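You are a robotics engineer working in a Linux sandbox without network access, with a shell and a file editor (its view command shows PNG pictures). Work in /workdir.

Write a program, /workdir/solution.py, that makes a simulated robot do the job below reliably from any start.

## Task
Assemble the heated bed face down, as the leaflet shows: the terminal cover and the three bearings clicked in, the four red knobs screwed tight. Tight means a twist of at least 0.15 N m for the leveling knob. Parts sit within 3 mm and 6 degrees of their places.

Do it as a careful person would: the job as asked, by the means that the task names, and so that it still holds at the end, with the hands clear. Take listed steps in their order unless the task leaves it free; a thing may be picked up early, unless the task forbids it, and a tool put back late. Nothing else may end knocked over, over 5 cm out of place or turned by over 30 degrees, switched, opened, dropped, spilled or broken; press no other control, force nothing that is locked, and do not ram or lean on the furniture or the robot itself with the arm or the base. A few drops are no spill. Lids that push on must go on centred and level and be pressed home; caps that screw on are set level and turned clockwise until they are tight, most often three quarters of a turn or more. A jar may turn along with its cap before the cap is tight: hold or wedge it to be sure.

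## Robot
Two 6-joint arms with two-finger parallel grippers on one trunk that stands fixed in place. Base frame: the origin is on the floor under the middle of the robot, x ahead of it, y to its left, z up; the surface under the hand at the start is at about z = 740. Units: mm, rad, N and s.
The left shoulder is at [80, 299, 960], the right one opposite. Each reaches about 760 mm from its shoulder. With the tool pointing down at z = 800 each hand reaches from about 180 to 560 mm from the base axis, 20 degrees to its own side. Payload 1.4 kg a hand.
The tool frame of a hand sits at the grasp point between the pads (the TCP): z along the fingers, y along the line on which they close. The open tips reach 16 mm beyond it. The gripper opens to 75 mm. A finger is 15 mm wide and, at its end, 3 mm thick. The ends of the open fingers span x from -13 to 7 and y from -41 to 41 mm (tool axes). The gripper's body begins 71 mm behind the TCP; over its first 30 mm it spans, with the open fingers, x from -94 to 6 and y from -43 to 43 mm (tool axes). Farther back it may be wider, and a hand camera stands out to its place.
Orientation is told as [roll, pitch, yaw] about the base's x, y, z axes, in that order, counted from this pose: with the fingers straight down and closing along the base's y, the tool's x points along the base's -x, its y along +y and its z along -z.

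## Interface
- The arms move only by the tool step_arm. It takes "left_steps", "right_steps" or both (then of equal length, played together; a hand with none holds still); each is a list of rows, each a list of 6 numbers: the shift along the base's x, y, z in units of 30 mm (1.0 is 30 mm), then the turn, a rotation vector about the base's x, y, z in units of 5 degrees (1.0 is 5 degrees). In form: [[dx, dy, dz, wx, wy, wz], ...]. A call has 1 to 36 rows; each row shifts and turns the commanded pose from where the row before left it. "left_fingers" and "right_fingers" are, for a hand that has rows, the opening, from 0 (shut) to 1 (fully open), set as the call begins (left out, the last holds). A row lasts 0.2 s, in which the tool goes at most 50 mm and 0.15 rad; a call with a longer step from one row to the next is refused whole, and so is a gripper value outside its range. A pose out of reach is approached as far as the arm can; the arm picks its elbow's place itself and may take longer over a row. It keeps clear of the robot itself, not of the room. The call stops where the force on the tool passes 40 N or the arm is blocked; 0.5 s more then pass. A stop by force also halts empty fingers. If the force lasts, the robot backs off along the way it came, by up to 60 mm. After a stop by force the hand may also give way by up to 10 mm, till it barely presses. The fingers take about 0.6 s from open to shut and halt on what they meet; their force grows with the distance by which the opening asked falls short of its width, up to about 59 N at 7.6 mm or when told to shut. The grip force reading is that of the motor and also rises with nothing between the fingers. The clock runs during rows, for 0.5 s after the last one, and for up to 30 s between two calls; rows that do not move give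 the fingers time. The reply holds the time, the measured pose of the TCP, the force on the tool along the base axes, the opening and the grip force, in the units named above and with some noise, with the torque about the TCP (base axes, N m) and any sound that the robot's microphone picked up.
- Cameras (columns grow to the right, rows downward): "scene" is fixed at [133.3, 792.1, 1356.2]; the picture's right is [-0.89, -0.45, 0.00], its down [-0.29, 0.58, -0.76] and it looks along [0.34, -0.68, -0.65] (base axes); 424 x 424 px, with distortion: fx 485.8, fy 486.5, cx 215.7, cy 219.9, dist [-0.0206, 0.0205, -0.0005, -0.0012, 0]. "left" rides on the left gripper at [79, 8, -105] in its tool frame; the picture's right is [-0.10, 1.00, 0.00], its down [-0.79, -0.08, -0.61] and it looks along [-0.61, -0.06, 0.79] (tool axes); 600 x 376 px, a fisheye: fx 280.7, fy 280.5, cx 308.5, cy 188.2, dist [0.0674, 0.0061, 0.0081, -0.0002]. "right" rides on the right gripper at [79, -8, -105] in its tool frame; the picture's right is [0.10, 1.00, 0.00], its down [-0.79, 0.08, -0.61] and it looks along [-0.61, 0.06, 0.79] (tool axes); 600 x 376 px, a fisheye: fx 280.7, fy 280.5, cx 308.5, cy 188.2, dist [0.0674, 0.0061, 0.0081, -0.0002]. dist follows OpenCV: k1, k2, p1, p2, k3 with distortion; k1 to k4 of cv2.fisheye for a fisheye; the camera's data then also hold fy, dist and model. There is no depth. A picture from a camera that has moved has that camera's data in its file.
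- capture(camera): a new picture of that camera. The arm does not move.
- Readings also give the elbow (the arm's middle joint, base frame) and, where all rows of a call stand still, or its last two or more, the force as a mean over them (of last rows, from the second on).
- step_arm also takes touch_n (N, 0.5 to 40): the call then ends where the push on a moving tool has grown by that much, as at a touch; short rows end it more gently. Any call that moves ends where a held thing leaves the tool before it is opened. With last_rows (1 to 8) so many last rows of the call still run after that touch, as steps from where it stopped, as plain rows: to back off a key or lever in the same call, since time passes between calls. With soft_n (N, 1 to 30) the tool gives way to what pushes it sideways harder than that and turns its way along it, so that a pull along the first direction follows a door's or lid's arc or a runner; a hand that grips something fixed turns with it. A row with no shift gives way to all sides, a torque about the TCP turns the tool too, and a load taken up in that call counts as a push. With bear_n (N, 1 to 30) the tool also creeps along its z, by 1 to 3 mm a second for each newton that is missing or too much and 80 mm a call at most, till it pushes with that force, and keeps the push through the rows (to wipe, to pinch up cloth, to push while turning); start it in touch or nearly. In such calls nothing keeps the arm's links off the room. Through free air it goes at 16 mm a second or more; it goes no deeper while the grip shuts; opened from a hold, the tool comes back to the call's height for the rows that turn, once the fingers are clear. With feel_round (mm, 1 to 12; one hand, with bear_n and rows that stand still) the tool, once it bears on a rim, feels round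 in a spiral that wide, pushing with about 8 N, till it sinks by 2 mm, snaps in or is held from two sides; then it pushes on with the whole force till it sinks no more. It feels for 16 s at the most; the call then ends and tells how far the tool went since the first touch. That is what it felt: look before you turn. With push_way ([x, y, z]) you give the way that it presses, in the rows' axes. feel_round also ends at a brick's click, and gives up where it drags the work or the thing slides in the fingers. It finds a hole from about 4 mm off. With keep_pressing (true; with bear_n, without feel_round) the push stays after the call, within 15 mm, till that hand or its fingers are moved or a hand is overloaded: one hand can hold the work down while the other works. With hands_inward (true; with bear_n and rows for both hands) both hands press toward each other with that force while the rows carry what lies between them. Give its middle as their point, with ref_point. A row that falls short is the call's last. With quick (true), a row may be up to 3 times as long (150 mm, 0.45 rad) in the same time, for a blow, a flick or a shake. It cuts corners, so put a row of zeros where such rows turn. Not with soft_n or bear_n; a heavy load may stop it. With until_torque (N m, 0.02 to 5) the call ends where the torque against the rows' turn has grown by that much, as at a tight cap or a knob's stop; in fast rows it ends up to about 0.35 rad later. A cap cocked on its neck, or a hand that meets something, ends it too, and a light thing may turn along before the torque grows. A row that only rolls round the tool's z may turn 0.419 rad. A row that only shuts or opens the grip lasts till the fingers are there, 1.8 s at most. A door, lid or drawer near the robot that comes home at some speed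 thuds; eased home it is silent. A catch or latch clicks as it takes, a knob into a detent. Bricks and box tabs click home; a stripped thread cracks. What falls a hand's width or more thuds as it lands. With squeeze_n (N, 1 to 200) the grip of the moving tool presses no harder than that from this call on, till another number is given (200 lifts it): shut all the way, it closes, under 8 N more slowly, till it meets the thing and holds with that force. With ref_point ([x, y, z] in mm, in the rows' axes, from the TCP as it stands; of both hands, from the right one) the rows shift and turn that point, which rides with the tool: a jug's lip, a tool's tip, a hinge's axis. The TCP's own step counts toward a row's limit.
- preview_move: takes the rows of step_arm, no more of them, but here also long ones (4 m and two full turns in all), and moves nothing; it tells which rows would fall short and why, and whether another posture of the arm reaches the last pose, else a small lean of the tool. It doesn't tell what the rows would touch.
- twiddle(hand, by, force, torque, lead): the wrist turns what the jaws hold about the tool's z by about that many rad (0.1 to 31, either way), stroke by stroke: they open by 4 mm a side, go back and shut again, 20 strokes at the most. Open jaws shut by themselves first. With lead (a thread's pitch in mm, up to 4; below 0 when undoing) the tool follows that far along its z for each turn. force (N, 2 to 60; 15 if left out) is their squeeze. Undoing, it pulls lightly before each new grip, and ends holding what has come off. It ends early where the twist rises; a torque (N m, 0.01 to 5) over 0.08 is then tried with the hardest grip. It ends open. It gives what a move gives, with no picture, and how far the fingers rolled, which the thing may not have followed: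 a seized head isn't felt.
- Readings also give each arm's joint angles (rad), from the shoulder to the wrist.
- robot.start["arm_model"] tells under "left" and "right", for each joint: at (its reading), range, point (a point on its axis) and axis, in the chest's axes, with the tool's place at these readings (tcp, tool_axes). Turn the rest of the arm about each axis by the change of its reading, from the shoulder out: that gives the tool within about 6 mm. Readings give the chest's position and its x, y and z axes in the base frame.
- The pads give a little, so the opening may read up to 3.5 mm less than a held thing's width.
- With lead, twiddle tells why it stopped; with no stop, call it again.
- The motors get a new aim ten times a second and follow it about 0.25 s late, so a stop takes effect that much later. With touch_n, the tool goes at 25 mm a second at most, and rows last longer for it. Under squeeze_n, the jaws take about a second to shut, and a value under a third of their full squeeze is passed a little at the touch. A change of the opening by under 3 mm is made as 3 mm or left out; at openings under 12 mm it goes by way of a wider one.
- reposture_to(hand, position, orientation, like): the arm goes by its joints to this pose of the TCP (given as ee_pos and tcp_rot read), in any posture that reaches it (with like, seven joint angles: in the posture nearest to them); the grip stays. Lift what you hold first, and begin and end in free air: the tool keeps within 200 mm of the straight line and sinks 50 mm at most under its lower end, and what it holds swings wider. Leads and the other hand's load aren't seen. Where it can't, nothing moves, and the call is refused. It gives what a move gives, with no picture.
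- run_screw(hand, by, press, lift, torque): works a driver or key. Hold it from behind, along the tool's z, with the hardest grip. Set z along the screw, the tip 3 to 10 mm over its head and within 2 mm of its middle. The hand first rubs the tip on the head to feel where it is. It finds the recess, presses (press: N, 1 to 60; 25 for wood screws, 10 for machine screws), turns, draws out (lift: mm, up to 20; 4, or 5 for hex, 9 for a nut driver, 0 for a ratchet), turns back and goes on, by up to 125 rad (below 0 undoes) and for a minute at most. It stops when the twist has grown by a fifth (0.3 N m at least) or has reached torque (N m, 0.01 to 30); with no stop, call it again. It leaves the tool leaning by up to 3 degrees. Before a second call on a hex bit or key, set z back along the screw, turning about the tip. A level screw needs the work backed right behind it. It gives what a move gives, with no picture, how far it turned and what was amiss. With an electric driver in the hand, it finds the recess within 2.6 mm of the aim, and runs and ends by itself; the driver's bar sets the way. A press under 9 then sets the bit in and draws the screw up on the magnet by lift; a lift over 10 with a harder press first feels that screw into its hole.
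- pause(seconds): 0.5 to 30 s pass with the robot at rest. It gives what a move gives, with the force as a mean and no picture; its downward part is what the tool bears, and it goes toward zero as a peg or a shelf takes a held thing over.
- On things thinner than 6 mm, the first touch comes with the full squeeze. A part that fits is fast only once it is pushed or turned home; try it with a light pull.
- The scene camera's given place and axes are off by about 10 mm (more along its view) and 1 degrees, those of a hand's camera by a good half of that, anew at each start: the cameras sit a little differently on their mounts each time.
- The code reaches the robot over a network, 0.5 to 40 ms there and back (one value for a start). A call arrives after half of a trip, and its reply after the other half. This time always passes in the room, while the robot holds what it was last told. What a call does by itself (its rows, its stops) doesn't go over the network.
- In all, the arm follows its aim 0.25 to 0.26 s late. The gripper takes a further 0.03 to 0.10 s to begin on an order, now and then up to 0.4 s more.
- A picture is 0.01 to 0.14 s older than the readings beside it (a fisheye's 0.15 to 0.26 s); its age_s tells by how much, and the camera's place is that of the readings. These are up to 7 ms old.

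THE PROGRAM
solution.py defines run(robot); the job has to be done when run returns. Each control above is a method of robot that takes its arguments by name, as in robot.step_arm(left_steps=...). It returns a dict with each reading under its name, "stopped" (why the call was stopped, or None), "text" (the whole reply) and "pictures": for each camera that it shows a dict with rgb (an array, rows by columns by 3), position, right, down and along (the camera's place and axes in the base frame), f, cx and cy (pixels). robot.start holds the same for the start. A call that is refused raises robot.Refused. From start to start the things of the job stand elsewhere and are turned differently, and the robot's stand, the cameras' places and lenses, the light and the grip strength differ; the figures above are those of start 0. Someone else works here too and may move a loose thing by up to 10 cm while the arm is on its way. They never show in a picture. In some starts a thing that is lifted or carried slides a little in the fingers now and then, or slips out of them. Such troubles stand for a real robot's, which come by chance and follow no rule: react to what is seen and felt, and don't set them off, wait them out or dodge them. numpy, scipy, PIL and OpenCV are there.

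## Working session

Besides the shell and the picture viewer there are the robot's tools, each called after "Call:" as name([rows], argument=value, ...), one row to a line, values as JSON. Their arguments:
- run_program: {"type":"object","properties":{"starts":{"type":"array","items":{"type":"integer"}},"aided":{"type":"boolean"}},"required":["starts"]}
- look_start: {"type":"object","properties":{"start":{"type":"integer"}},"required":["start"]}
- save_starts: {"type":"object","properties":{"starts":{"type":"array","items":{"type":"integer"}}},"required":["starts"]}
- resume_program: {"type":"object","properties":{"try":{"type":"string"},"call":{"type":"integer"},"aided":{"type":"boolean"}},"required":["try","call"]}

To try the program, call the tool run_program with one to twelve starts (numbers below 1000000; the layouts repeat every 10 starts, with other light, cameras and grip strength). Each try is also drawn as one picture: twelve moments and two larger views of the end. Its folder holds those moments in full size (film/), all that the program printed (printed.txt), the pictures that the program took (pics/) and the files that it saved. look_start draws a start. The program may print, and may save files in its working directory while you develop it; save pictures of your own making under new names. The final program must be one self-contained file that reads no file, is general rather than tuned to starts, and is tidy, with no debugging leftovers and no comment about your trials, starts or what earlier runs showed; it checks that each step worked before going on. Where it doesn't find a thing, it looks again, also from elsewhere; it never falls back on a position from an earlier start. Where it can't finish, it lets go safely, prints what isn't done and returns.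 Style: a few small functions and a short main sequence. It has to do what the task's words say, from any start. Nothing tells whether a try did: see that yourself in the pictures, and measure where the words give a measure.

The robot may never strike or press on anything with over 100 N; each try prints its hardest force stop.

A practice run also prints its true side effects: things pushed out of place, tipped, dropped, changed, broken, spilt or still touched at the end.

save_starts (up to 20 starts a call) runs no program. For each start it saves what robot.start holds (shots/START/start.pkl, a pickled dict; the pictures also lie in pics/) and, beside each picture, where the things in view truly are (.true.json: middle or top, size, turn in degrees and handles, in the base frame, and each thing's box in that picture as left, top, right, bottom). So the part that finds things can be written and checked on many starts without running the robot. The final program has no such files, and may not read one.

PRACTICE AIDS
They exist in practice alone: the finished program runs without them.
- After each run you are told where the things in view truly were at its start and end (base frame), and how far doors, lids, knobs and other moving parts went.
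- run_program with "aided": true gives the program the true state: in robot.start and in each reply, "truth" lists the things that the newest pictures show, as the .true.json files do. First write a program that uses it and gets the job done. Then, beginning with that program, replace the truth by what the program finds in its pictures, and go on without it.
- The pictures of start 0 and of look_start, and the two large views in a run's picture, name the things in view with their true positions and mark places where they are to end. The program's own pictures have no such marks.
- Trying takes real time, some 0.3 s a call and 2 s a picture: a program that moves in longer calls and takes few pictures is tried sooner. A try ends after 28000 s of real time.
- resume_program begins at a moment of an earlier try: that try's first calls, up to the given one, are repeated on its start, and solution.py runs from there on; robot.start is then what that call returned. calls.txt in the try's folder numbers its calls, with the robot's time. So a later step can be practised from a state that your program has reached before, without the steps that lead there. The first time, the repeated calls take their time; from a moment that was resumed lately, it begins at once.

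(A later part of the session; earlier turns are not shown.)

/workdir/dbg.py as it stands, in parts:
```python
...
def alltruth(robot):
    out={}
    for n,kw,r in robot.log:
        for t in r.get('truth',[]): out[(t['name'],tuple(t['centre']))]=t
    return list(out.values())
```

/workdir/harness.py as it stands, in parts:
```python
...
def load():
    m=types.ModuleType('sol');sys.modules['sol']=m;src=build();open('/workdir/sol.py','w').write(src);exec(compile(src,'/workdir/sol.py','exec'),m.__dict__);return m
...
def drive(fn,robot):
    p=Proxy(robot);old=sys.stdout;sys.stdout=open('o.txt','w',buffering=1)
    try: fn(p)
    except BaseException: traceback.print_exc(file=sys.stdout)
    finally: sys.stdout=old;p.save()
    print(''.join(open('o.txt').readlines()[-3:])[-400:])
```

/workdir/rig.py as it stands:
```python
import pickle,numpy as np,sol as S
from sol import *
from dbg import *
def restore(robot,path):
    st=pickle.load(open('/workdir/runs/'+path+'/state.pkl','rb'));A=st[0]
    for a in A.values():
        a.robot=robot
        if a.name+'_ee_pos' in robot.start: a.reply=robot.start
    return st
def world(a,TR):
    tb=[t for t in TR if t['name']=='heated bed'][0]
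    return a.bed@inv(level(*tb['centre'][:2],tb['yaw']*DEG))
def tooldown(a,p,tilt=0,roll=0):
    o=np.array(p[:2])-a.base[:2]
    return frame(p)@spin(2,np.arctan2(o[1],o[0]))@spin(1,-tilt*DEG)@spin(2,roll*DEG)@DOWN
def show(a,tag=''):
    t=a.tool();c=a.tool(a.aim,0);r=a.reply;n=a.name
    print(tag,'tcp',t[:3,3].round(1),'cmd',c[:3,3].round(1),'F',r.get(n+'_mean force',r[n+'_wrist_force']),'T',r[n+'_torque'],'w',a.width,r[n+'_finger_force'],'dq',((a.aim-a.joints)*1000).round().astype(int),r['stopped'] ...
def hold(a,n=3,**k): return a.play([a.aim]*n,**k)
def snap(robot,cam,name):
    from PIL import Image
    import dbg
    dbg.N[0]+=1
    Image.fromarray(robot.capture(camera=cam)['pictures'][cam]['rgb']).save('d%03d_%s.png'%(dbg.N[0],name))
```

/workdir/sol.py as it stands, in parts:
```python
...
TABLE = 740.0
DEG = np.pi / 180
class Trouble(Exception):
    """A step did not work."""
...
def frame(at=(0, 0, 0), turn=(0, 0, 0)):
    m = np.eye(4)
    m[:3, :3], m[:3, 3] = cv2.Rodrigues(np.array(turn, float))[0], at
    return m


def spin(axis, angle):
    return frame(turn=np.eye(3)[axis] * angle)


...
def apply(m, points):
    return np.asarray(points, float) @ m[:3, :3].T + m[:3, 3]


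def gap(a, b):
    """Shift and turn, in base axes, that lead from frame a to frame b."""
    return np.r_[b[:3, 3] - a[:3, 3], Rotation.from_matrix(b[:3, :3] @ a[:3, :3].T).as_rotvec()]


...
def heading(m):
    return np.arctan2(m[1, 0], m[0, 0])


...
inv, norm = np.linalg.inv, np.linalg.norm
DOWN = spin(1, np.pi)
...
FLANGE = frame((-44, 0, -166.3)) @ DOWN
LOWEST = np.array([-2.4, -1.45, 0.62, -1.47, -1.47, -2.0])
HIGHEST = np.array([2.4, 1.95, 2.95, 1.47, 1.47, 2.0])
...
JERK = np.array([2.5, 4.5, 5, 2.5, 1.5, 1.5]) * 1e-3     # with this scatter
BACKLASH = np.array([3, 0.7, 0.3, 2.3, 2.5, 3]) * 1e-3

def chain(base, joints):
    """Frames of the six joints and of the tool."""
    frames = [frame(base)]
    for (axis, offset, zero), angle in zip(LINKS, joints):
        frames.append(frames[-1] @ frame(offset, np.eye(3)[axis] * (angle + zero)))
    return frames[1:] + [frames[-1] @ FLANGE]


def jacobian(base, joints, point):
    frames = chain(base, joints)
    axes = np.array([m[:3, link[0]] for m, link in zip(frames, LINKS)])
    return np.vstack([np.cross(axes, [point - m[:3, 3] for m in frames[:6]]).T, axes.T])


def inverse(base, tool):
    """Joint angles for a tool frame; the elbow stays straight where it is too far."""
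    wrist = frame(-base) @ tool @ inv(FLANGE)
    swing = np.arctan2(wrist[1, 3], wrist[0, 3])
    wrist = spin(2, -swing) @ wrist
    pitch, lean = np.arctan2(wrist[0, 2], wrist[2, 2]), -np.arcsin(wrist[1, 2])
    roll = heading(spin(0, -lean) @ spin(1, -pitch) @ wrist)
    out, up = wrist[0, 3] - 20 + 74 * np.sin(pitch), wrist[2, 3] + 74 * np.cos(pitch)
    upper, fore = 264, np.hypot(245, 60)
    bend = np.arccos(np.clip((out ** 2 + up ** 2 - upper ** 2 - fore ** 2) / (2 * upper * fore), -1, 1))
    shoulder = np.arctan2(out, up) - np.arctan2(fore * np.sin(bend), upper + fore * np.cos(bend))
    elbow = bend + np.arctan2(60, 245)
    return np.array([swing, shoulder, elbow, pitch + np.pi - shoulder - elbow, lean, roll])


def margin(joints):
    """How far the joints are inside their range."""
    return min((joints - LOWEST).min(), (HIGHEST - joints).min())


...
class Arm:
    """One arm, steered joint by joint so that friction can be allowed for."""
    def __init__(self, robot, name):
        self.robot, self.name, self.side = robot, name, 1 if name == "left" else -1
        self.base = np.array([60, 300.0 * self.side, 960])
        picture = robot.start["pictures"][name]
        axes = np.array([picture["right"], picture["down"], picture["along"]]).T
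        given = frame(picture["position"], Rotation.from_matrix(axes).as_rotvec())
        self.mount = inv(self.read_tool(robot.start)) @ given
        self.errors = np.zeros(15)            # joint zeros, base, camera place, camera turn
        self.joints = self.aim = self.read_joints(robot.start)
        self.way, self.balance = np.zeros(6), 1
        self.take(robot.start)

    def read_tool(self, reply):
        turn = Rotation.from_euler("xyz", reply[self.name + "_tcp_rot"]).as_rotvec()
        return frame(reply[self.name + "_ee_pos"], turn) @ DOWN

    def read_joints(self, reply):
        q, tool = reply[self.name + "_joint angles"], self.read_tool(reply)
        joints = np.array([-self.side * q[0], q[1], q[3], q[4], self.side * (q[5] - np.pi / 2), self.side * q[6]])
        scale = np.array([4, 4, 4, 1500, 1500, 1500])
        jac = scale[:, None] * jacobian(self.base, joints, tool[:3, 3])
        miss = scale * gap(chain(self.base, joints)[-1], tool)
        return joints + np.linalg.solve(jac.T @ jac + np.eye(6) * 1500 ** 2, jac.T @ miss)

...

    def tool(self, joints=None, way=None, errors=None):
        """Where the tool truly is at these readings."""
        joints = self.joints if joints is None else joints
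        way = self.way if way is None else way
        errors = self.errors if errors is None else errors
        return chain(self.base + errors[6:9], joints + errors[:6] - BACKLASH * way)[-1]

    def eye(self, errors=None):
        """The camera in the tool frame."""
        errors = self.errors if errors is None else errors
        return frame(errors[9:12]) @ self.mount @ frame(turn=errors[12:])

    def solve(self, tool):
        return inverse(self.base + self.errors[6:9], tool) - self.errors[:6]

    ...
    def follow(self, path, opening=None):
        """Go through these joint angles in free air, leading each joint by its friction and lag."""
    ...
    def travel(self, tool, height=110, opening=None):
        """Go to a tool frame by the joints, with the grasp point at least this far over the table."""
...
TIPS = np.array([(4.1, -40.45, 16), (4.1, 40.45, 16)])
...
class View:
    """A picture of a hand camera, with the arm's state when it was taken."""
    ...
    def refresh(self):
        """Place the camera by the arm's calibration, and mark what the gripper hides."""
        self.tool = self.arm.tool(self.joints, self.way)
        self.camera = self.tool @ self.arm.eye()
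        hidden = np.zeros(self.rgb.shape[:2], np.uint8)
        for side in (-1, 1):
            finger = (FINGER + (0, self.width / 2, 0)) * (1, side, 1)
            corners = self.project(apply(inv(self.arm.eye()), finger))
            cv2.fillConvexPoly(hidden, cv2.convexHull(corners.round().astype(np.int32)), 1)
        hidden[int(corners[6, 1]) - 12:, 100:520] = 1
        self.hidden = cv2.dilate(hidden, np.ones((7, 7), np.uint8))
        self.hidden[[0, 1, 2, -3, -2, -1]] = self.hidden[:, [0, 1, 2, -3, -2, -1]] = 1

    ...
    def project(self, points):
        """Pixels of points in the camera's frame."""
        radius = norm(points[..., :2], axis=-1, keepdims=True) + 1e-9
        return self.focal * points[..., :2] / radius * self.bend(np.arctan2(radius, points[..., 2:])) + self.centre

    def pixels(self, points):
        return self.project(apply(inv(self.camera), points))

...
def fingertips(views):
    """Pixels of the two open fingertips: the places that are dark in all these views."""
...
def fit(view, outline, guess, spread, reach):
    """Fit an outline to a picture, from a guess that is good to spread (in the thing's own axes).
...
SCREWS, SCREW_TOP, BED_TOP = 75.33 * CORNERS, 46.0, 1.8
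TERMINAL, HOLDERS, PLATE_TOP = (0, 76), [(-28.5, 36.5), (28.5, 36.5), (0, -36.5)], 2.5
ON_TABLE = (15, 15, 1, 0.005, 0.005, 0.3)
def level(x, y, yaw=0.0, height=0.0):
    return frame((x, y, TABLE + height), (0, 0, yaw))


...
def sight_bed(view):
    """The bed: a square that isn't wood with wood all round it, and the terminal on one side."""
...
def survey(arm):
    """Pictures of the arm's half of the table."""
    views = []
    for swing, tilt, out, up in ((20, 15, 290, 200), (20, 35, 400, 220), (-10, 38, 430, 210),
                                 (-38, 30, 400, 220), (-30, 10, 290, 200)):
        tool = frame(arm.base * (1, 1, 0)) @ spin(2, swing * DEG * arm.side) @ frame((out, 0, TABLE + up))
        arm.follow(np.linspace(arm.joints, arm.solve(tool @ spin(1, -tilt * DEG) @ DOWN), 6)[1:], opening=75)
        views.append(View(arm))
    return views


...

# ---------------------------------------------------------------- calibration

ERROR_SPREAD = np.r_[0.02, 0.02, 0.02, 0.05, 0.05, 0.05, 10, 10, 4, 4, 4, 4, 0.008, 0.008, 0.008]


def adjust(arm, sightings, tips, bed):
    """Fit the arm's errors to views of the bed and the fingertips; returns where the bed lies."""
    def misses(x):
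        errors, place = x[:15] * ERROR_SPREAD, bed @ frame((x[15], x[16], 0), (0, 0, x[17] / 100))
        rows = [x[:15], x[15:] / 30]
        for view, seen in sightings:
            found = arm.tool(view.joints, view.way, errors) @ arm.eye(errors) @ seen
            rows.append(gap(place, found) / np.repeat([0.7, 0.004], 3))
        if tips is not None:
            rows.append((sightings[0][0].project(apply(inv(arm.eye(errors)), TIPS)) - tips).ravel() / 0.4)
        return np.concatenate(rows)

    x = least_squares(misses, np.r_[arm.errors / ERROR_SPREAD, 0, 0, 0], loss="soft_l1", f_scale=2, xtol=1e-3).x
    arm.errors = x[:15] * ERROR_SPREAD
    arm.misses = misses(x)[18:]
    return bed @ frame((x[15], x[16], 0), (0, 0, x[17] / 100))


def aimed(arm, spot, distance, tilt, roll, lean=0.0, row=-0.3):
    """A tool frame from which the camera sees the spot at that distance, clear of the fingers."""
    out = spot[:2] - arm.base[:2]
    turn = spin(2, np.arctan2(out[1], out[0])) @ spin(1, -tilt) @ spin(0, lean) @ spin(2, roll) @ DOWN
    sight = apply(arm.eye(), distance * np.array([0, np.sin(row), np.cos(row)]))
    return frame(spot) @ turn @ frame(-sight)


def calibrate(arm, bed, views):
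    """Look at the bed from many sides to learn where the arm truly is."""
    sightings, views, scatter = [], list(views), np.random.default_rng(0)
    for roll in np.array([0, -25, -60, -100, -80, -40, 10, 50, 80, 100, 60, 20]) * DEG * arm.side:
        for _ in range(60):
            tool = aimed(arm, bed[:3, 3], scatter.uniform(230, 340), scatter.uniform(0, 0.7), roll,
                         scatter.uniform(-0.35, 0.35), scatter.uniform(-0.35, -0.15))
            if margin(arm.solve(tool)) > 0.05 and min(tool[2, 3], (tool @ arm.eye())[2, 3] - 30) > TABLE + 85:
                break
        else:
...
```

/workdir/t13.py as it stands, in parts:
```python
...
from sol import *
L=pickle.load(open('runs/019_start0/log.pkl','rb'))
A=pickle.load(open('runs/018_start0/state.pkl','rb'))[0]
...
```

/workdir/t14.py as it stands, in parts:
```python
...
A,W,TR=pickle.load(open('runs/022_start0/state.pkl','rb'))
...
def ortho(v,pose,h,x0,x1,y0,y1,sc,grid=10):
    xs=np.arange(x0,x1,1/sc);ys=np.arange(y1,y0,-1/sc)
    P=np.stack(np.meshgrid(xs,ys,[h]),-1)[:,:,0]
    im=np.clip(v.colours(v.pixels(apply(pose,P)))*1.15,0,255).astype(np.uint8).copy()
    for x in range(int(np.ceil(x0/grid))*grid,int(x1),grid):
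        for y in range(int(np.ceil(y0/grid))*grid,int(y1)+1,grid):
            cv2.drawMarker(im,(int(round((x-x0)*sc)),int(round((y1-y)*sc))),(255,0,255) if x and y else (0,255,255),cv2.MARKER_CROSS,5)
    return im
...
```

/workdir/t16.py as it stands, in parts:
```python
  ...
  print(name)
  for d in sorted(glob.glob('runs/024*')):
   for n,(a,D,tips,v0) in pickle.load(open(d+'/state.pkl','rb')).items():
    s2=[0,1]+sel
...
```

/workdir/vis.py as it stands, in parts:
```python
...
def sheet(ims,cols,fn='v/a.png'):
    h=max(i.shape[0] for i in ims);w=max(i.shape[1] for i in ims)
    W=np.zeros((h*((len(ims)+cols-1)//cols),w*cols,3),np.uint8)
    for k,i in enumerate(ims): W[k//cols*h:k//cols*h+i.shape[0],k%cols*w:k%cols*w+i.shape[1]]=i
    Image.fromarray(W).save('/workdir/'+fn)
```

```bash
cd /workdir && cat > t17.py <<'E'
import harness,pickle,glob,sys;S=harness.load()
from sol import *
for d in sorted(glob.glob('runs/024*')):
    L=pickle.load(open(d+'/log.pkl','rb'));st=pickle.load(open(d+'/state.pkl','rb'))
    for n in st:
        a=st[n][0];E=[];dt=[]
        for (n0,k0,r0),(n1,k1,r1) in zip(L,L[1:]):
            if n1=='capture' and k1['camera']==n:
                p=r1['pictures'][n];M=np.eye(4);M[:3,:3]=np.array([p['right'],p['down'],p['along']]).T;M[:3,3]=p['position']
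                E.append(gap(a.read_tool(r0)@a.mount,M)*np.repeat([1,1000],3))
        E=np.array(E);D=np.array([x[5] for x in st[n][1]])*1000
        print(d[-2:],n,'drift rms',np.sqrt((E**2).mean(0)).round(2),'max',abs(E).max(0).round(1),'aim-q rms',np.sqrt((D**2).mean(0)).round(1))
print({k:v for k,v in r1.items() if k!='truth'} if n1=='capture' else [ {k:v for k,v in r.items() if k!='truth'} for n,k,r in L if n=='capture'][0])
E
python t17.py
```

```text
t0 left drift rms [0.45 0.34 0.25 1.37 1.01 0.8 ] max [0.9 1.  0.7 2.6 3.  2.2] aim-q rms [3.2 4.9 5.3 5.5 4.5 3.4]
t0 right drift rms [0.86 0.59 0.82 1.01 1.07 0.98] max [2.2 1.6 1.2 2.  2.4 2.6] aim-q rms [3.3 4.8 9.2 6.8 3.7 3.2]
14 left drift rms [0.42 0.52 0.27 0.83 1.2  1.02] max [1.3 1.  0.7 1.8 3.1 2.3] aim-q rms [1.8 4.4 6.  5.7 2.9 1.8]
14 right drift rms [0.52 0.78 0.34 0.87 1.   1.61] max [1.3 1.9 0.9 2.6 2.9 3. ] aim-q rms [2.1 3.5 5.4 5.1 4.7 2.6]
21 left drift rms [0.47 0.37 0.29 1.81 0.85 0.79] max [1.1 0.8 0.7 3.5 2.  2. ] aim-q rms [2.2 4.4 7.8 6.2 4.8 2.2]
21 right drift rms [0.72 0.41 0.41 1.24 1.68 0.68] max [1.5 1.3 0.9 3.4 3.6 1.8] aim-q rms [3.2 4.9 8.9 7.  4.2 2.7]
t5 left drift rms [0.56 0.33 0.26 1.46 0.84 0.8 ] max [1.4 0.7 0.8 3.3 2.4 2.1] aim-q rms [1.9 4.2 8.6 7.  4.  2.5]
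t5 right drift rms [0.62 0.69 0.29 0.99 1.53 1.01] max [1.3 1.7 0.8 2.8 3.8 2.3] aim-q rms [2.2 3.9 6.8 5.6 4.6 2.5]
{'stopped': None, 'taken': '', 'pictures': {'left': {'position': array([ 232.3,  372.3, 1018.8]), 'right': array([-0.251,  0.968,  0.019]), 'down': array([0.603, 0.141, 0.785]), 'along': array([ 0.758,  0.209, -0.619]), 'f': 280.7, 'cx': 308.5, 'cy': 188.2, 'fy': 280.5, 'dist': array([ 0.067,  0.006,  0.008, -0.   ]), 'model': 'fisheye', 'age_s': 0.176}}}
```

```bash
cd /workdir && sed -i "s/np.sqrt((E\*\*2).mean(0)).round(2),'max',abs(E).max(0).round(1)/E.std(0).round(2),'age',p['age_s']/" t17.py && python t17.py | head -8; python - <<'E'
import harness,pickle,glob,sys;S=harness.load()
from sol import *
a,D,tips,v0=pickle.load(open('runs/024_start21/state.pkl','rb'))['left']
for kind,q,way,seen,g,s in D[:22]:
    print((gap(a.bed,a.tool(q,0)@a.eye()@seen)*np.repeat([1,1000],3)).round(1),way.round(),(s*1000).round(),q.round(2))
E
```

```text
t0 left drift rms [0.43 0.32 0.25 0.91 1.   0.78] age 0.198 aim-q rms [3.2 4.9 5.3 5.5 4.5 3.4]
t0 right drift rms [0.58 0.59 0.23 0.91 1.07 0.87] age 0.206 aim-q rms [3.3 4.8 9.2 6.8 3.7 3.2]
14 left drift rms [0.37 0.52 0.27 0.83 0.95 0.75] age 0.249 aim-q rms [1.8 4.4 6.  5.7 2.9 1.8]
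14 right drift rms [0.52 0.57 0.33 0.75 0.83 0.68] age 0.161 aim-q rms [2.1 3.5 5.4 5.1 4.7 2.6]
21 left drift rms [0.45 0.35 0.27 0.91 0.82 0.72] age 0.215 aim-q rms [2.2 4.4 7.8 6.2 4.8 2.2]
21 right drift rms [0.5  0.38 0.3  0.81 1.37 0.65] age 0.253 aim-q rms [3.2 4.9 8.9 7.  4.2 2.7]
t5 left drift rms [0.41 0.3  0.26 0.81 0.78 0.75] age 0.19 aim-q rms [1.9 4.2 8.6 7.  4.  2.5]
t5 right drift rms [0.51 0.45 0.28 0.96 1.46 1.01] age 0.195 aim-q rms [2.2 3.9 6.8 5.6 4.6 2.5]
[ 0.   1.2  0.2 -0.2  0.1  1.3] [-1.  1. -1.  1.  1. -1.] [  2.  -5.  17. -10.   5.  -0.] [-0.7   1.    0.77  1.07  0.23  0.08]
[ 0.8  0.2  0.  -1.6 -2.5  1.6] [ 1. -1.  1. -1. -1. -1.] [ 1. -5. -5. -3. -5. -1.] [-0.52  0.52  1.8   0.19 -0.14 -0.61]
[ 0.7 -0.6  1.2 -8.  -1.4 -3.5] [-1.  1. -1.  1. -1. -1.] [-2. -0.  9. -5.  2.  2.] [-0.58  1.01  0.82  1.   -0.16 -1.26]
[ 1.3 -0.1 -0.5 -1.6 -2.8 -0.3] [-1. -1.  1. -1.  1. -1.] [ -3.  -1.   8. -12.   8.   2.] [-0.6   0.16  1.81  0.59  0.04 -1.76]
[-0.2 -0.2  0.7 -4.9 -2.7  1.8] [-1.  1.  1. -1.  1.  1.] [ -1.  -0.   2. -10.   0.   5.] [-0.72  0.54  1.98 -0.18  0.12 -0.99]
[-0.2 -0.4  0.2  1.2  0.4  1. ] [ 1. -1.  1.  1. -1.  1.] [ 4. -2.  6. -7. -4. -1.] [-0.59  0.31  2.11  0.09  0.09 -0.38]
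[-0.2  0.3  0.1 -3.8 -1.5 -0.3] [ 1.  1. -1.  1. -1.  1.] [  1.   1.   9. -10.  -4.  -1.] [-0.57  1.1   0.7   0.93 -0.01 -0.04]
[ 0.7 -0.9  0.1 -0.8 -0.7  0.8] [-1. -1.  1. -1.  1.  1.] [-2. -3.  1. -1.  3. -2.] [-0.63  0.24  2.05  0.16  0.09  0.01]
[ 1.3  0.4 -0.6 -2.6  2.7  1.5] [ 1.  1. -1.  1. -1. -1.] [ 2. -4.  3.  1. -3.  0.] [-0.57  0.37  1.64  0.74  0.02 -0.05]
[ 0.1  0.7 -0.7 -1.8 -0.8  1.7] [ 1.  1. -1. -1. -1.  1.] [ 2.  1.  1. -4. -9. -4.] [-0.41  0.67  1.58  0.27 -0.26  0.35]
[ 0.1 -1.1  1.2 -4.3  2.7  5.2] [-1. -1.  1. -1.  1.  1.] [ 0. -5.  4. -1. -3.  2.] [-0.91  0.18  2.14  0.2   0.44  1.47]
[ 1.5  1.5 -1.   1.1  1.7  2.7] [ 1. -1.  1. -1. -1.  1.] [  2.   3.   1.  -6. -11.  -1.] [-0.38  0.1   2.34 -0.06 -0.32  1.56]
[-0.2  0.4 -1.5 -2.2  2.8 -2.3] [-1.  1. -1.  1.  1. -1.] [-1. -9. 25. -9.  3. -2.] [-0.59  0.71  0.82  1.28  0.07  1.02]
[ 0.6 -0.1  0.8 -2.5  1.4 -0.8] [-1. -1.  1. -1.  1. -1.] [ -1. -10.   7.  -9.   7.   0.] [-0.75  0.68  1.22  0.97  0.27  0.49]
[ 0.9  0.7  0.8 -3.9 -1.   3. ] [ 1. -1.  1. -1. -1. -1.] [ 1. -3. -0. -1.  1. -2.] [-0.66  0.61  1.58  0.34  0.17  0.04]
[ 0.3  1.1  0.2 -1.7  1.3  0.6] [ 1.  1. -1.  1. -1. -1.] [-1.  8.  0. -1. -1. -1.] [-0.64  0.88  0.92  1.01  0.13  0.02]
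[ 0.4 -1.   0.8 -2.7 -0.5  2.2] [-1. -1.  1. -1.  1.  1.] [-5. -2. -4.  5.  8.  4.] [-0.69  0.3   2.03  0.14  0.21  0.06]
[ 1.7  1.2  0.   3.3 -1.2  5.5] [ 0. -1.  1.  1.  1. -1.] [ 1.  5.  3. -1.  5. -4.] [-0.69  0.03  2.19  0.29  0.24 -0.46]
[ 0.8 -0.7  0.2 -2.1 -4.   2.6] [-0.  1. -1. -1. -1. -1.] [-1. -3.  4. -9.  4.  2.] [-0.69  0.27  2.16 -0.03  0.19 -1.17]
[-0.  -0.6  0.6 -6.   0.4 -2.9] [ 1.  1. -1.  1. -1. -1.] [ 1. -0.  8. -4.  1. -1.] [-0.62  0.78  1.34  0.64 -0.14 -1.74]
[ 0.6  0.1 -0.4 -0.4 -3.9  0.3] [ 1. -1.  1. -1. -1.  1.] [-1. -4.  5. -8.  1.  2.] [-0.44  0.44  1.9   0.18 -0.19 -1.2 ]
[-0.5 -0.6  0.5 -3.1 -2.9 -3.1] [-1.  1. -1.  1.  1.  1.] [-0.  3. -2.  1. -1.  1.] [-0.5   1.02  0.88  0.96 -0.16 -0.47]
```

```bash
cd /workdir && cat > t17.py <<'E'
import harness,pickle,glob,sys;S=harness.load()
from sol import *
for d in sorted(glob.glob('runs/024*'))[::2]:
    L=pickle.load(open(d+'/log.pkl','rb'));st=pickle.load(open(d+'/state.pkl','rb'))
    for n in st:
        a=st[n][0];E=[];Wy=[];pq=None
        for (n0,k0,r0),(n1,k1,r1) in zip(L,L[1:]):
            if n1=='capture' and k1['camera']==n:
                p=r1['pictures'][n];M=np.eye(4);M[:3,:3]=np.array([p['right'],p['down'],p['along']]).T;M[:3,3]=p['position']
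                q=a.read_joints(r0);g=gap(a.read_tool(r0)@a.mount,M)
                J=jacobian(a.base,q,M[:3,3])
                for x in st[n][1]:
                    if abs(x[1]-q).max()<1e-6: E.append(np.linalg.solve(J,g)*1000);Wy.append(np.r_[x[2],x[5]*1000])
        E=np.array(E);Wy=np.array(Wy)
        print(d[-2:],n,E.std(0).round(2),'way',np.array([np.polyfit(Wy[:,j],E[:,j],1)[0] for j in range(6)]).round(2),'corr',np.array([np.corrcoef(Wy[:,j],E[:,j])[0,1] for j in range(6)]).round(2),'corr aim',np.array([np.corrcoef(Wy[:,6+j],E[:,j])[0,1] for j in range(6)]).round(2))
print(np.c_[E,Wy][:12].round(1))
print([ (r['chest position'],r['chest axes'][0]) for n,k,r in L if n=='step_arm'][20:30])
E
python t17.py
```

```text
t0 left [0.95 1.86 3.33 2.62 1.26 1.18] way [ 0.07 -0.17 -0.62 -0.72  0.16  0.28] corr [ 0.07 -0.09 -0.19 -0.27  0.13  0.24] corr aim [ 0.12 -0.03  0.1   0.07  0.49  0.25]
t0 right [3.14 2.15 3.81 2.81 2.59 2.84] way [ 0.97 -0.02 -0.64 -0.76  0.65 -0.95] corr [ 0.3  -0.01 -0.17 -0.27  0.25 -0.33] corr aim [0.43 0.03 0.28 0.37 0.61 0.34]
21 left [0.96 1.88 4.13 2.23 1.18 1.01] way [0.1  0.41 0.74 0.45 0.06 0.39] corr [0.1  0.22 0.18 0.2  0.05 0.38] corr aim [-0.12  0.58  0.26  0.14 -0.11  0.17]
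21 right [1.28 2.27 4.44 3.74 1.49 1.16] way [-0.44 -0.04  1.05  1.01 -0.29  0.13] corr [-0.34 -0.02  0.23  0.27 -0.19  0.11] corr aim [-0.53 -0.28 -0.29 -0.21 -0.37 -0.18]
[[ -0.6   2.6  -1.9   0.2   0.7   1.2  -1.    1.   -1.    1.    1.    1.   -0.8   0.2  11.1 -13.4  -0.6  -0.8]
 [  0.2   2.7  -0.5  -2.   -0.3   0.4   1.   -1.    1.   -1.   -1.   -1.    0.5  -0.6   0.9  -7.1   0.5  -1.5]
 [  1.8   0.9  -0.8   0.7  -2.7  -0.9  -1.    1.   -1.    1.   -1.   -1.   -2.3   1.7  -0.4   9.    4.9   1.3]
 [  3.3   0.8   0.3  -2.2  -4.7  -2.2  -1.   -1.    1.   -1.    1.   -1.   -4.4  -5.4   7.3  -3.1   1.7   0.6]
 [  0.8   2.   -0.4  -1.8  -1.   -0.7  -1.    1.    1.   -1.    1.    1.   -1.5   0.6   1.4  -7.4   2.1  -1.7]
 [ -0.6   3.1  -1.1  -1.3  -0.1  -0.4   1.   -1.    1.    1.    1.    1.    6.3   0.5   1.8  -6.4  -0.2  -3.5]
 [ -0.9   5.9 -10.4   7.    1.1  -0.    1.    1.   -1.    1.   -1.    1.    1.9   7.6  -7.2   1.1  -2.   -2.1]
 [ -0.9   4.5  -2.9   0.5   1.3   1.8  -1.   -1.    1.   -1.    1.    1.    1.   -3.6  -1.2   3.9  -6.3  -0.7]
 [ -1.8   1.7  -0.9   0.3   2.    1.9   1.    1.   -1.    1.   -1.   -1.    1.5  -5.5   6.   -4.8  -0.1   1.1]
 [ -1.6   2.1  -3.5   3.1   2.    1.    1.    1.   -1.   -1.   -1.    1.    2.3  -3.6   1.2  -1.7  -5.9  -2.1]
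 [ -0.2   6.7  -8.7   6.4  -0.3   1.7  -1.   -1.    1.    1.    1.    1.   -1.6  -5.1   5.3  -3.3  -5.4  -1.1]
 [ -1.5   4.2  -7.5   6.4   0.8   0.4   1.   -1.    1.   -1.   -1.    1.    3.    0.4   7.2  -9.7  -8.4  -0.7]]
[([0.1, -0.1, 960.2], [1.0, 0.0, 0.0]), ([0.1, -0.1, 960.2], [1.0, 0.0, 0.0]), ([0.1, -0.1, 960.2], [1.0, 0.0, 0.0]), ([0.1, -0.1, 960.2], [1.0, 0.0, 0.0]), ([0.1, -0.1, 960.2], [1.0, 0.0, 0.0]), ([0.1, -0.1, 960.2], [1.0, 0.0, 0.0]), ([0.1, -0.1, 960.2], [1.0, 0.0, 0.0]), ([0.1, -0.1, 960.2], [1.0, 0.0, 0.0]), ([0.1, -0.1, 960.2], [1.0, 0.0, 0.0]), ([0.1, -0.1, 960.2], [1.0, 0.0, 0.0])]
```

```bash
cd /workdir && cat > t18.py <<'E'
from t14 import *
a=A['left'];V=W['term'];ims=[]
for k in (0,1,2,4):
    v=V[k];p,s=fit(v,bed_outline,a.bed,(5,5,3,.01,.01,.02),8);print(s)
    for h in (1.8,12):ims.append(ortho(v,p,h,-25,25,50,100,7,5))
ims=ims[0::2]+ims[1::2]
def crop(v,p,sc=4,r=43):
    u=v.pixels(p).round().astype(int);u=np.clip(u,r,[600-r,376-r]);im=np.clip(v.rgb,0,255).astype(np.uint8)[u[1]-r:u[1]+r,u[0]-r:u[0]+r]
    return cv2.resize(im,None,fx=sc,fy=sc,interpolation=cv2.INTER_CUBIC)
XL=world(a,TR)
ims+=[crop(v,apply(XL,[523,428,747])) for v in W['cover']]+[crop(v,apply(X,[296,-202,747])) for v in W['knob']]+[crop(v,apply(XL,[402,329,747])) for v in W['bear']]+[crop(V[0],apply(XL,[546,100,747]))]
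vis.sheet(ims,4)
E
python t18.py
```

```text
0.9080234833659491
0.9641509433962264
0.9570747217806042
0.9055374592833876
```

View /workdir/v/a.png

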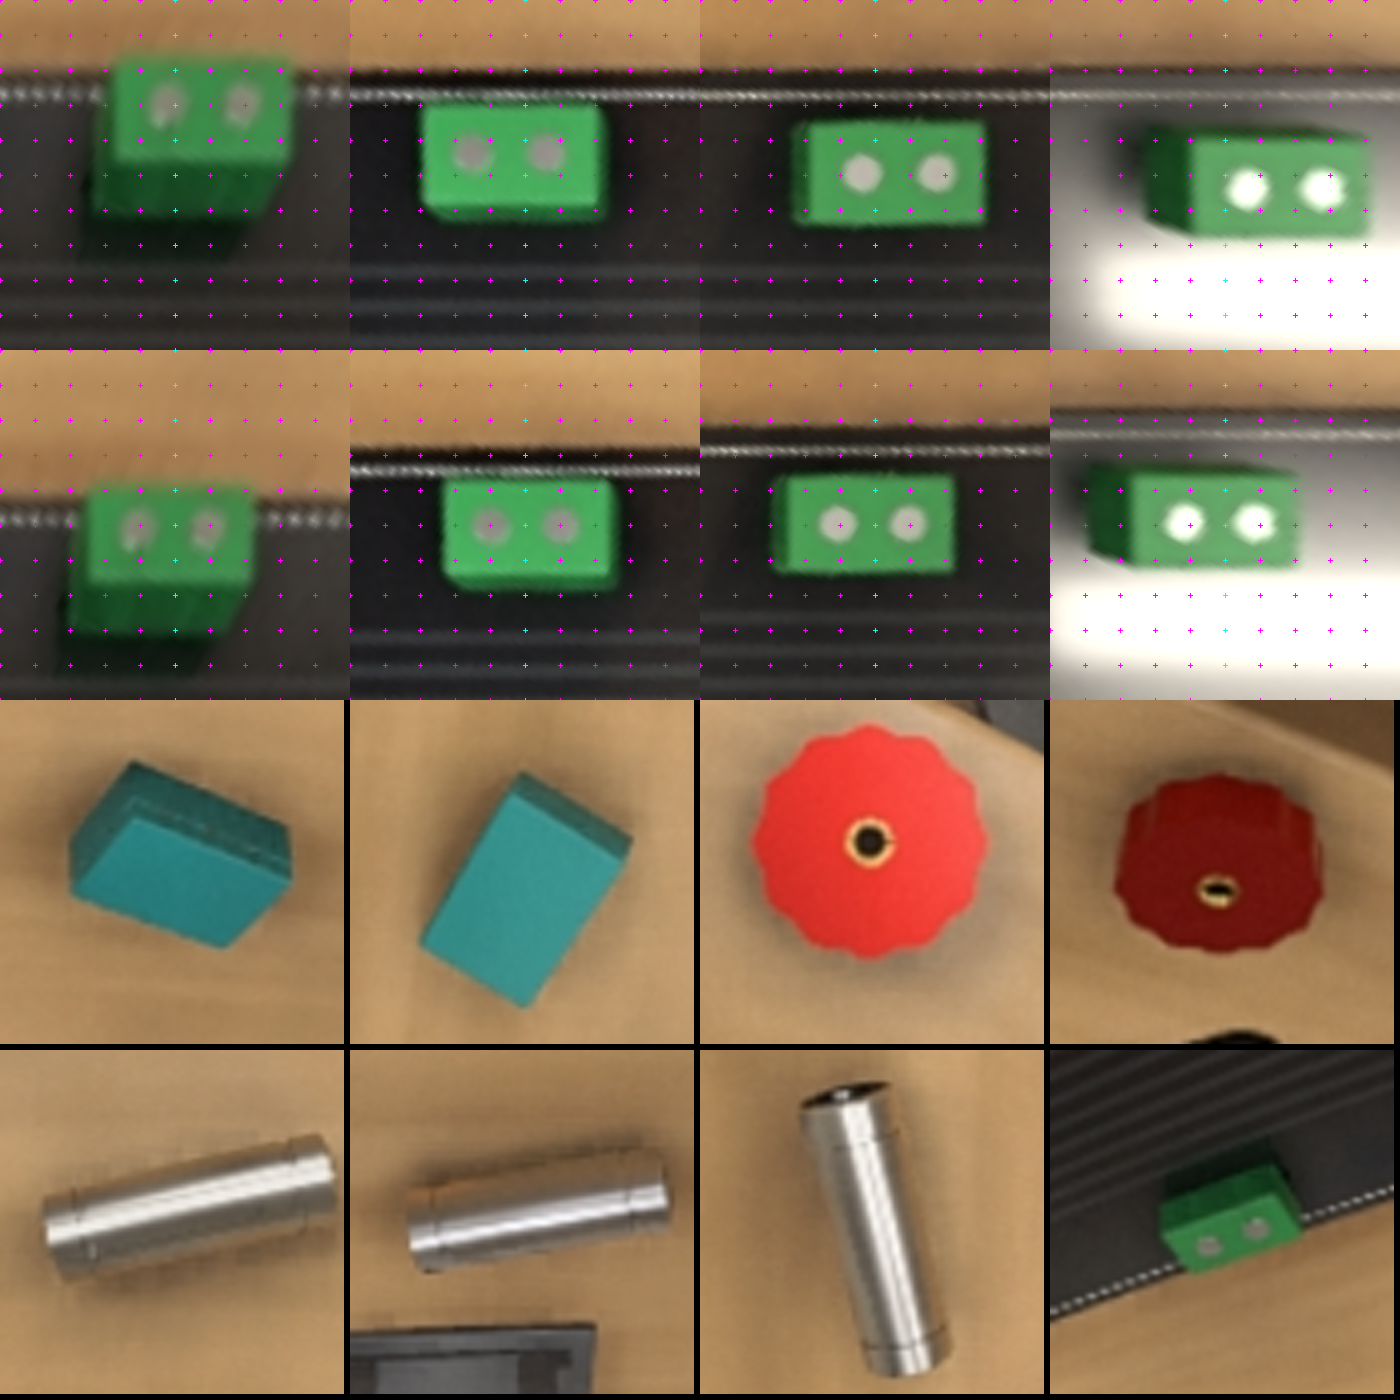

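```bash
cd /workdir && python - <<'E'
s=open('p1_base.py').read()
s=s.replace("BACKLASH = np.array([3, 0.7, 0.3, 2.3, 2.5, 3]) * 1e-3","""BACKLASH = np.array([1.1, 0, 0, 0.3, 0.3, 0.3]) * 1e-3
SAG = 1 + np.array([0, 7, 4, 1.5, -6.5, 0]) * 1e-3      # true angle for each radian read
LEAN = np.array([-0.002, -0.014])                        # of the trunk, about x and y""")
s=s.replace("self.errors = np.zeros(15)            # joint zeros, base, camera place, camera turn","self.errors = np.zeros(17)            # joint zeros, base shift and lean, camera shift and turn")
s=s.replace("        return chain(self.base + errors[6:9], joints + errors[:6] - BACKLASH * way)[-1]","        return self.stand(errors) @ chain((0, 0, 0), joints * SAG + errors[:6] - BACKLASH * way)[-1]")
s=s.replace("    def tool(self,","    def stand(self, errors):\n        return frame(self.base + errors[6:9], (*LEAN + errors[9:11], 0))\n\n    def tool(self,")
s=s.replace("frame(errors[9:12]) @ self.mount @ frame(turn=errors[12:])","frame(errors[11:14]) @ self.mount @ frame(turn=errors[14:])")
s=s.replace("return inverse(self.base + self.errors[6:9], tool) - self.errors[:6]","return (inverse(inv(self.stand(self.errors)) @ tool) - self.errors[:6]) / SAG")
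s=s.replace("def inverse(base, tool):","def inverse(tool):").replace("wrist = frame(-base) @ tool @ inv(FLANGE)","wrist = tool @ inv(FLANGE)")
s=s.replace("LOWEST = np.array([-2.4, -1.45, 0.62,","LOWEST = np.array([-2.4, -1.45, 0.55,")
open('p1_base.py','w').write(s)
open('p4_calib.py','w').write('''# ---------------------------------------------------------------- calibration

ERROR_SPREAD = np.r_[0.02, 0.02, 0.02, 0.05, 0.05, 0.05, 10, 10, 4, 0.003, 0.003, 4, 4, 4, 0.008, 0.008, 0.008]


def adjust(arm, sightings, tips, bed, doubt):
    """Fit the arm's errors to views of the bed and of the fingertips; returns where the bed lies."""
    def place(x):
        return bed @ frame((doubt * x[17], doubt * x[18], 0), (0, 0, doubt * x[19] / 100))

    def misses(x):
        errors, rows = x[:17] * ERROR_SPREAD, [x]
        for view, seen in sightings:
            found = arm.tool(view.joints, view.way, errors) @ arm.eye(errors) @ seen
            rows.append(gap(place(x), found) / np.repeat([0.6, 0.0025], 3))
        if tips is not None:
            rows.append((sightings[0][0].project(apply(inv(arm.eye(errors)), TIPS)) - tips).ravel() / 0.3)
        return np.concatenate(rows)

    x = least_squares(misses, np.r_[arm.errors / ERROR_SPREAD, 0, 0, 0], loss="soft_l1", f_scale=2, xtol=1e-3).x
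    arm.errors = x[:17] * ERROR_SPREAD
    return place(x)


def aimed(arm, spot, distance, tilt, roll, lean=0.0, row=-0.3):
    """A tool frame from which the camera sees the spot at that distance, clear of the fingers."""
    out = spot[:2] - arm.base[:2]
    turn = spin(2, np.arctan2(out[1], out[0])) @ spin(1, -tilt) @ spin(0, lean) @ spin(2, roll) @ DOWN
    sight = apply(arm.eye(), distance * np.array([0, np.sin(row), np.cos(row)]))
    return frame(spot) @ turn @ frame(-sight)


def calibrate(arm, bed, views, known=None):
    """Look at the bed from many sides to learn where the arm truly is.

    Where the other arm has placed the bed already (known), this arm takes that place over.
    """
    sightings, views, scatter = [], list(views), np.random.default_rng(0)
    for roll in np.array([0, -25, -60, -100, -80, -40, -10, 10, 50, 80, 100, 60, 20, 0]) * DEG * arm.side:
        for _ in range(60):
            tool = aimed(arm, bed[:3, 3], scatter.uniform(220, 360), scatter.uniform(0, 0.7), roll,
                         scatter.uniform(-0.35, 0.35), scatter.uniform(-0.35, -0.15))
            if margin(arm.solve(tool)) > 0.05 and min(tool[2, 3], (tool @ arm.eye())[2, 3] - 30) > TABLE + 85:
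                break
        else:
            continue
        arm.travel(tool, 85)
        view = View(arm)
        views.append(view)
        found, share = fit(view, bed_outline, bed, (30, 30, 15, 0.08, 0.08, 0.15), 14 if sightings[2:] else 40)
        if share > 0.5:
            sightings.append((view, inv(view.camera) @ found))
            bed = adjust(arm, sightings, fingertips(views), bed, 30)
    if len(sightings) < 6:
        raise Trouble("the bed was seen too seldom to calibrate the %s arm" % arm.name)
    if known is not None:
        bed = adjust(arm, sightings, fingertips(views), known, 0)
    for view in views:
        view.refresh()
    return bed
''')
s=open('p3_things.py').read().replace("TERMINAL, HOLDERS, PLATE_TOP = (0, 76)","TERMINAL, HOLDERS, PLATE_TOP = (0, 75)");open('p3_things.py','w').write(s)
s=open('p2_vision.py').read().replace("hidden[int(corners[6, 1]) - 12:, 100:520] = 1","hidden[int(corners[6, 1]) + 8:, 100:520] = 1");open('p2_vision.py','w').write(s)
s=open('p3_things.py').read()
s=s.replace("""((20, 15, 290, 200), (20, 35, 400, 220), (-10, 38, 430, 210),
                                 (-38, 30, 400, 220), (-30, 10, 290, 200))""","""((22, 0, 280, 200), (20, 10, 430, 200), (-10, 14, 470, 200),
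                                 (-36, 14, 470, 200), (-42, 0, 300, 200), (-10, 0, 270, 200))""")
s=s.replace("arm.follow(np.linspace(arm.joints, arm.solve(tool @ spin(1, -tilt * DEG) @ DOWN), 6)[1:], opening=75)","arm.travel(tool @ spin(1, -tilt * DEG) @ DOWN, opening=75)")
open('p3_things.py','w').write(s)
E
cat > solution.py <<'E'
import sys
sys.path.insert(0,'/workdir')
import harness,pickle,time
S=harness.load()
from sol import *
from dbg import *
from rig import *
def main(robot):
    A={n:Arm(robot,n) for n in('left','right')}
    park=lambda a:a.travel(frame((230,a.side*420,950))@DOWN)
    for a in A.values(): park(a)
    V={};known=None
    for n,a in A.items():
        V[n]=survey(a)
        beds=[b for v in V[n] for b in sight_bed(v)];print(n,[(b[:3,3].round(),round(heading(b)/DEG),round(s,2)) for b,s in beds])
        b=max(beds,key=lambda p:p[1])[0] if beds else known
        known=calibrate(a,level(*b[:2,3],heading(b)),V[n],known);print(known[:3,3],heading(known)/DEG,(a.errors/ERROR_SPREAD).round(1));a.bed=known
        park(a)
    pickle.dump((A,V,alltruth(robot)),open('state.pkl','wb'))
def run(robot): harness.drive(main,robot)
E
```

```text
(no output)
```

Call:
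run_program(starts=[0,3,7], aided=true)

```text
start 0: the program ran to its end; ended at 140 s after 84 calls; force stops 0; side effects: none; picture: runs/025_start0/film.png
truly, at the start (base frame, mm): heated bed middle [470.0, 100.0, 763.0], turned -90.0 degrees; silicone spacer middle [638.0, 140.0, 749.0], turned -167.0 degrees; silicone spacer middle [310.0, 474.0, 749.0], turned 56.0 degrees; silicone spacer middle [471.0, 228.0, 749.0], turned -121.0 degrees; silicone spacer middle [309.0, 434.0, 749.0], turned 115.0 degrees; bed carriage middle [441.0, -232.0, 752.0], turned -83.0 degrees; terminal cover middle [523.0, 428.0, 747.0], turned 69.0 degrees; linear bearing middle [402.0, 329.0, 747.0], turned -77.0 degrees; linear bearing middle [315.0, 232.0, 747.0], turned -21.0 degrees; linear bearing middle [602.0, 303.0, 747.0], turned -72.0 degrees; leveling knob middle [331.0, 20.0, 746.0], turned 42.0 degrees; leveling knob middle [534.0, -90.0, 746.0], turned 155.0 degrees; leveling knob middle [459.0, -67.0, 746.0], turned 168.0 degrees; leveling knob middle [296.0, -202.0, 746.0], turned -168.0 degrees; bearing rest middle [505.0, 310.0, 748.0], turned -90.0 degrees
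truly, at the end (base frame, mm): heated bed middle [470.0, 100.0, 763.0], turned -90.0 degrees; silicone spacer middle [638.0, 140.0, 749.0], turned -167.0 degrees; silicone spacer middle [310.0, 474.0, 749.0], turned 56.0 degrees; silicone spacer middle [471.0, 228.0, 749.0], turned -121.0 degrees; silicone spacer middle [309.0, 434.0, 749.0], turned 115.0 degrees; bed carriage middle [441.0, -232.0, 752.0], turned -83.0 degrees; terminal cover middle [523.0, 428.0, 747.0], turned 69.0 degrees; linear bearing middle [402.0, 329.0, 747.0], turned -77.0 degrees; linear bearing middle [315.0, 232.0, 747.0], turned -21.0 degrees; linear bearing middle [602.0, 303.0, 747.0], turned -72.0 degrees; leveling knob middle [331.0, 20.0, 746.0], turned 42.0 degrees; leveling knob middle [534.0, -90.0, 746.0], turned 155.0 degrees; leveling knob middle [459.0, -67.0, 746.0], turned 168.0 degrees; leveling knob middle [296.0, -202.0, 746.0], turned -168.0 degrees; bearing rest middle [505.0, 310.0, 748.0], turned -90.0 degrees
 -89.03250926263028 [-0.   0.3 -0.3 -0.5  0.9 -0.2 -0.   0.  -0.8  0.2  0.4 -0.1  1.2 -1.5  0.2  0.6 -0.1]
right [(array([488.,  94., 739.]), -95, np.float64(0.83)), (array([474.,  80., 740.]), -95, np.float64(0.8)), (array([482.,  62., 732.]), -94, np.float64(0.7))]
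[479.286 108.649 740.   ] -89.03250926263028 [-0.1  0.9 -0.9 -1.   1.1  1.7 -0.   0.1 -0.1 -0.3  0.5  0.2 -0.5  0.8 -0.5  0.3 -1.1]

start 3: the program ran to its end; ended at 139 s after 84 calls; force stops 0; side effects: none; picture: runs/025_start3/film.png
truly, at the start (base frame, mm): heated bed middle [572.0, -37.0, 763.0], turned -82.0 degrees; silicone spacer middle [421.0, 130.0, 749.0], turned -67.0 degrees; silicone spacer middle [467.0, 146.0, 749.0], turned -139.0 degrees; silicone spacer middle [414.0, 12.0, 749.0], turned 19.0 degrees; silicone spacer middle [432.0, -44.0, 749.0], turned -24.0 degrees; bed carriage middle [579.0, -269.0, 752.0], turned 77.0 degrees; terminal cover middle [421.0, -97.0, 747.0], turned -122.0 degrees; linear bearing middle [722.0, 110.0, 747.0], turned -3.0 degrees; linear bearing middle [536.0, 235.0, 747.0], turned 32.0 degrees; linear bearing middle [699.0, -14.0, 747.0], turned 98.0 degrees; leveling knob middle [574.0, -452.0, 746.0], turned -16.0 degrees; leveling knob middle [473.0, -416.0, 746.0], turned 126.0 degrees; leveling knob middle [493.0, -496.0, 746.0], turned -53.0 degrees; leveling knob middle [424.0, -329.0, 746.0], turned 91.0 degrees; bearing rest middle [605.0, 160.0, 748.0], turned -90.0 degrees
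truly, at the end (base frame, mm): heated bed middle [572.0, -37.0, 763.0], turned -82.0 degrees; silicone spacer middle [421.0, 130.0, 749.0], turned -67.0 degrees; silicone spacer middle [467.0, 146.0, 749.0], turned -139.0 degrees; silicone spacer middle [414.0, 12.0, 749.0], turned 19.0 degrees; silicone spacer middle [432.0, -44.0, 749.0], turned -24.0 degrees; bed carriage middle [579.0, -269.0, 752.0], turned 77.0 degrees; terminal cover middle [421.0, -97.0, 747.0], turned -122.0 degrees; linear bearing middle [722.0, 110.0, 747.0], turned -3.0 degrees; linear bearing middle [536.0, 235.0, 747.0], turned 32.0 degrees; linear bearing middle [699.0, -14.0, 747.0], turned 98.0 degrees; leveling knob middle [574.0, -452.0, 746.0], turned -16.0 degrees; leveling knob middle [473.0, -416.0, 746.0], turned 126.0 degrees; leveling knob middle [493.0, -496.0, 746.0], turned -53.0 degrees; leveling knob middle [424.0, -329.0, 746.0], turned 91.0 degrees
82.88738280036077 [-0.1  0.6 -0.5  0.5 -0.4  0.2  0.   0.  -0.9  1.1  0.7  3.3  0.1 -2.8 -1.4  1.5 -0.9]
right [(array([560., -42., 733.]), -80, np.float64(0.72)), (array([581., -42., 746.]), -81, np.float64(0.78)), (array([588., -30., 756.]), -81, np.float64(0.87))]
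[564.052 -43.59  740.   ] -82.88738280036077 [-1.   0.6 -0.2  0.8  0.6 -0.7 -0.1 -0.5 -1.  -0.2 -1.2  0.7  0.1  0.2 -0.3  1.  -0.1]

start 7: the program ran to its end; ended at 145 s after 84 calls; force stops 0; side effects: none; picture: runs/025_start7/film.png
truly, at the start (base frame, mm): heated bed middle [443.0, -16.0, 763.0], turned 178.0 degrees; silicone spacer middle [437.0, 234.0, 749.0], turned -150.0 degrees; silicone spacer middle [500.0, 264.0, 749.0], turned 34.0 degrees; silicone spacer middle [388.0, 221.0, 749.0], turned -48.0 degrees; silicone spacer middle [366.0, 275.0, 749.0], turned 81.0 degrees; bed carriage middle [458.0, -311.0, 752.0], turned 93.0 degrees; terminal cover middle [376.0, 132.0, 747.0], turned 19.0 degrees; linear bearing middle [585.0, 59.0, 747.0], turned 95.0 degrees; linear bearing middle [629.0, 125.0, 747.0], turned -100.0 degrees; linear bearing middle [637.0, 214.0, 747.0], turned -89.0 degrees; leveling knob middle [579.0, -35.0, 746.0], turned -91.0 degrees; leveling knob middle [292.0, -70.0, 746.0], turned -11.0 degrees; leveling knob middle [326.0, -226.0, 746.0], turned 143.0 degrees; leveling knob middle [368.0, -481.0, 746.0], turned -21.0 degrees; bearing rest middle [505.0, 160.0, 748.0], turned -90.0 degrees
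truly, at the end (base frame, mm): heated bed middle [443.0, -16.0, 763.0], turned 178.0 degrees; silicone spacer middle [437.0, 234.0, 749.0], turned -150.0 degrees; silicone spacer middle [500.0, 264.0, 749.0], turned 34.0 degrees; silicone spacer middle [388.0, 221.0, 749.0], turned -48.0 degrees; silicone spacer middle [366.0, 275.0, 749.0], turned 81.0 degrees; bed carriage middle [458.0, -311.0, 752.0], turned 93.0 degrees; terminal cover middle [376.0, 132.0, 747.0], turned 19.0 degrees; linear bearing middle [585.0, 59.0, 747.0], turned 95.0 degrees; linear bearing middle [629.0, 125.0, 747.0], turned -100.0 degrees; linear bearing middle [637.0, 214.0, 747.0], turned -89.0 degrees; leveling knob middle [579.0, -35.0, 746.0], turned -91.0 degrees; leveling knob middle [292.0, -70.0, 746.0], turned -11.0 degrees; leveling knob middle [326.0, -226.0, 746.0], turned 143.0 degrees; leveling knob middle [368.0, -481.0, 746.0], turned -21.0 degrees; bearing rest middle [505.0, 160.0, 748.0], turned -90.0 degrees
[456.559  -8.87  740.   ] 178.63820403350687 [ 0.   0.5 -0.7 -0.8  0.6 -0.8  0.   0.  -0.6 -0.2  0.7  0.7 -1.4 -1.1 -0.1  0.8 -0.1]
right [(array([429., -24., 732.]), -179, np.float64(0.8))]
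[456.559  -8.87  740.   ] 178.63820403350687 [-0.2  0.5  0.4 -0.1  1.  -0.6  1.8 -0.2 -0.5 -0.6 -1.4 -0.8  0.7 -0.4 -1.   0.2  0.2]
```

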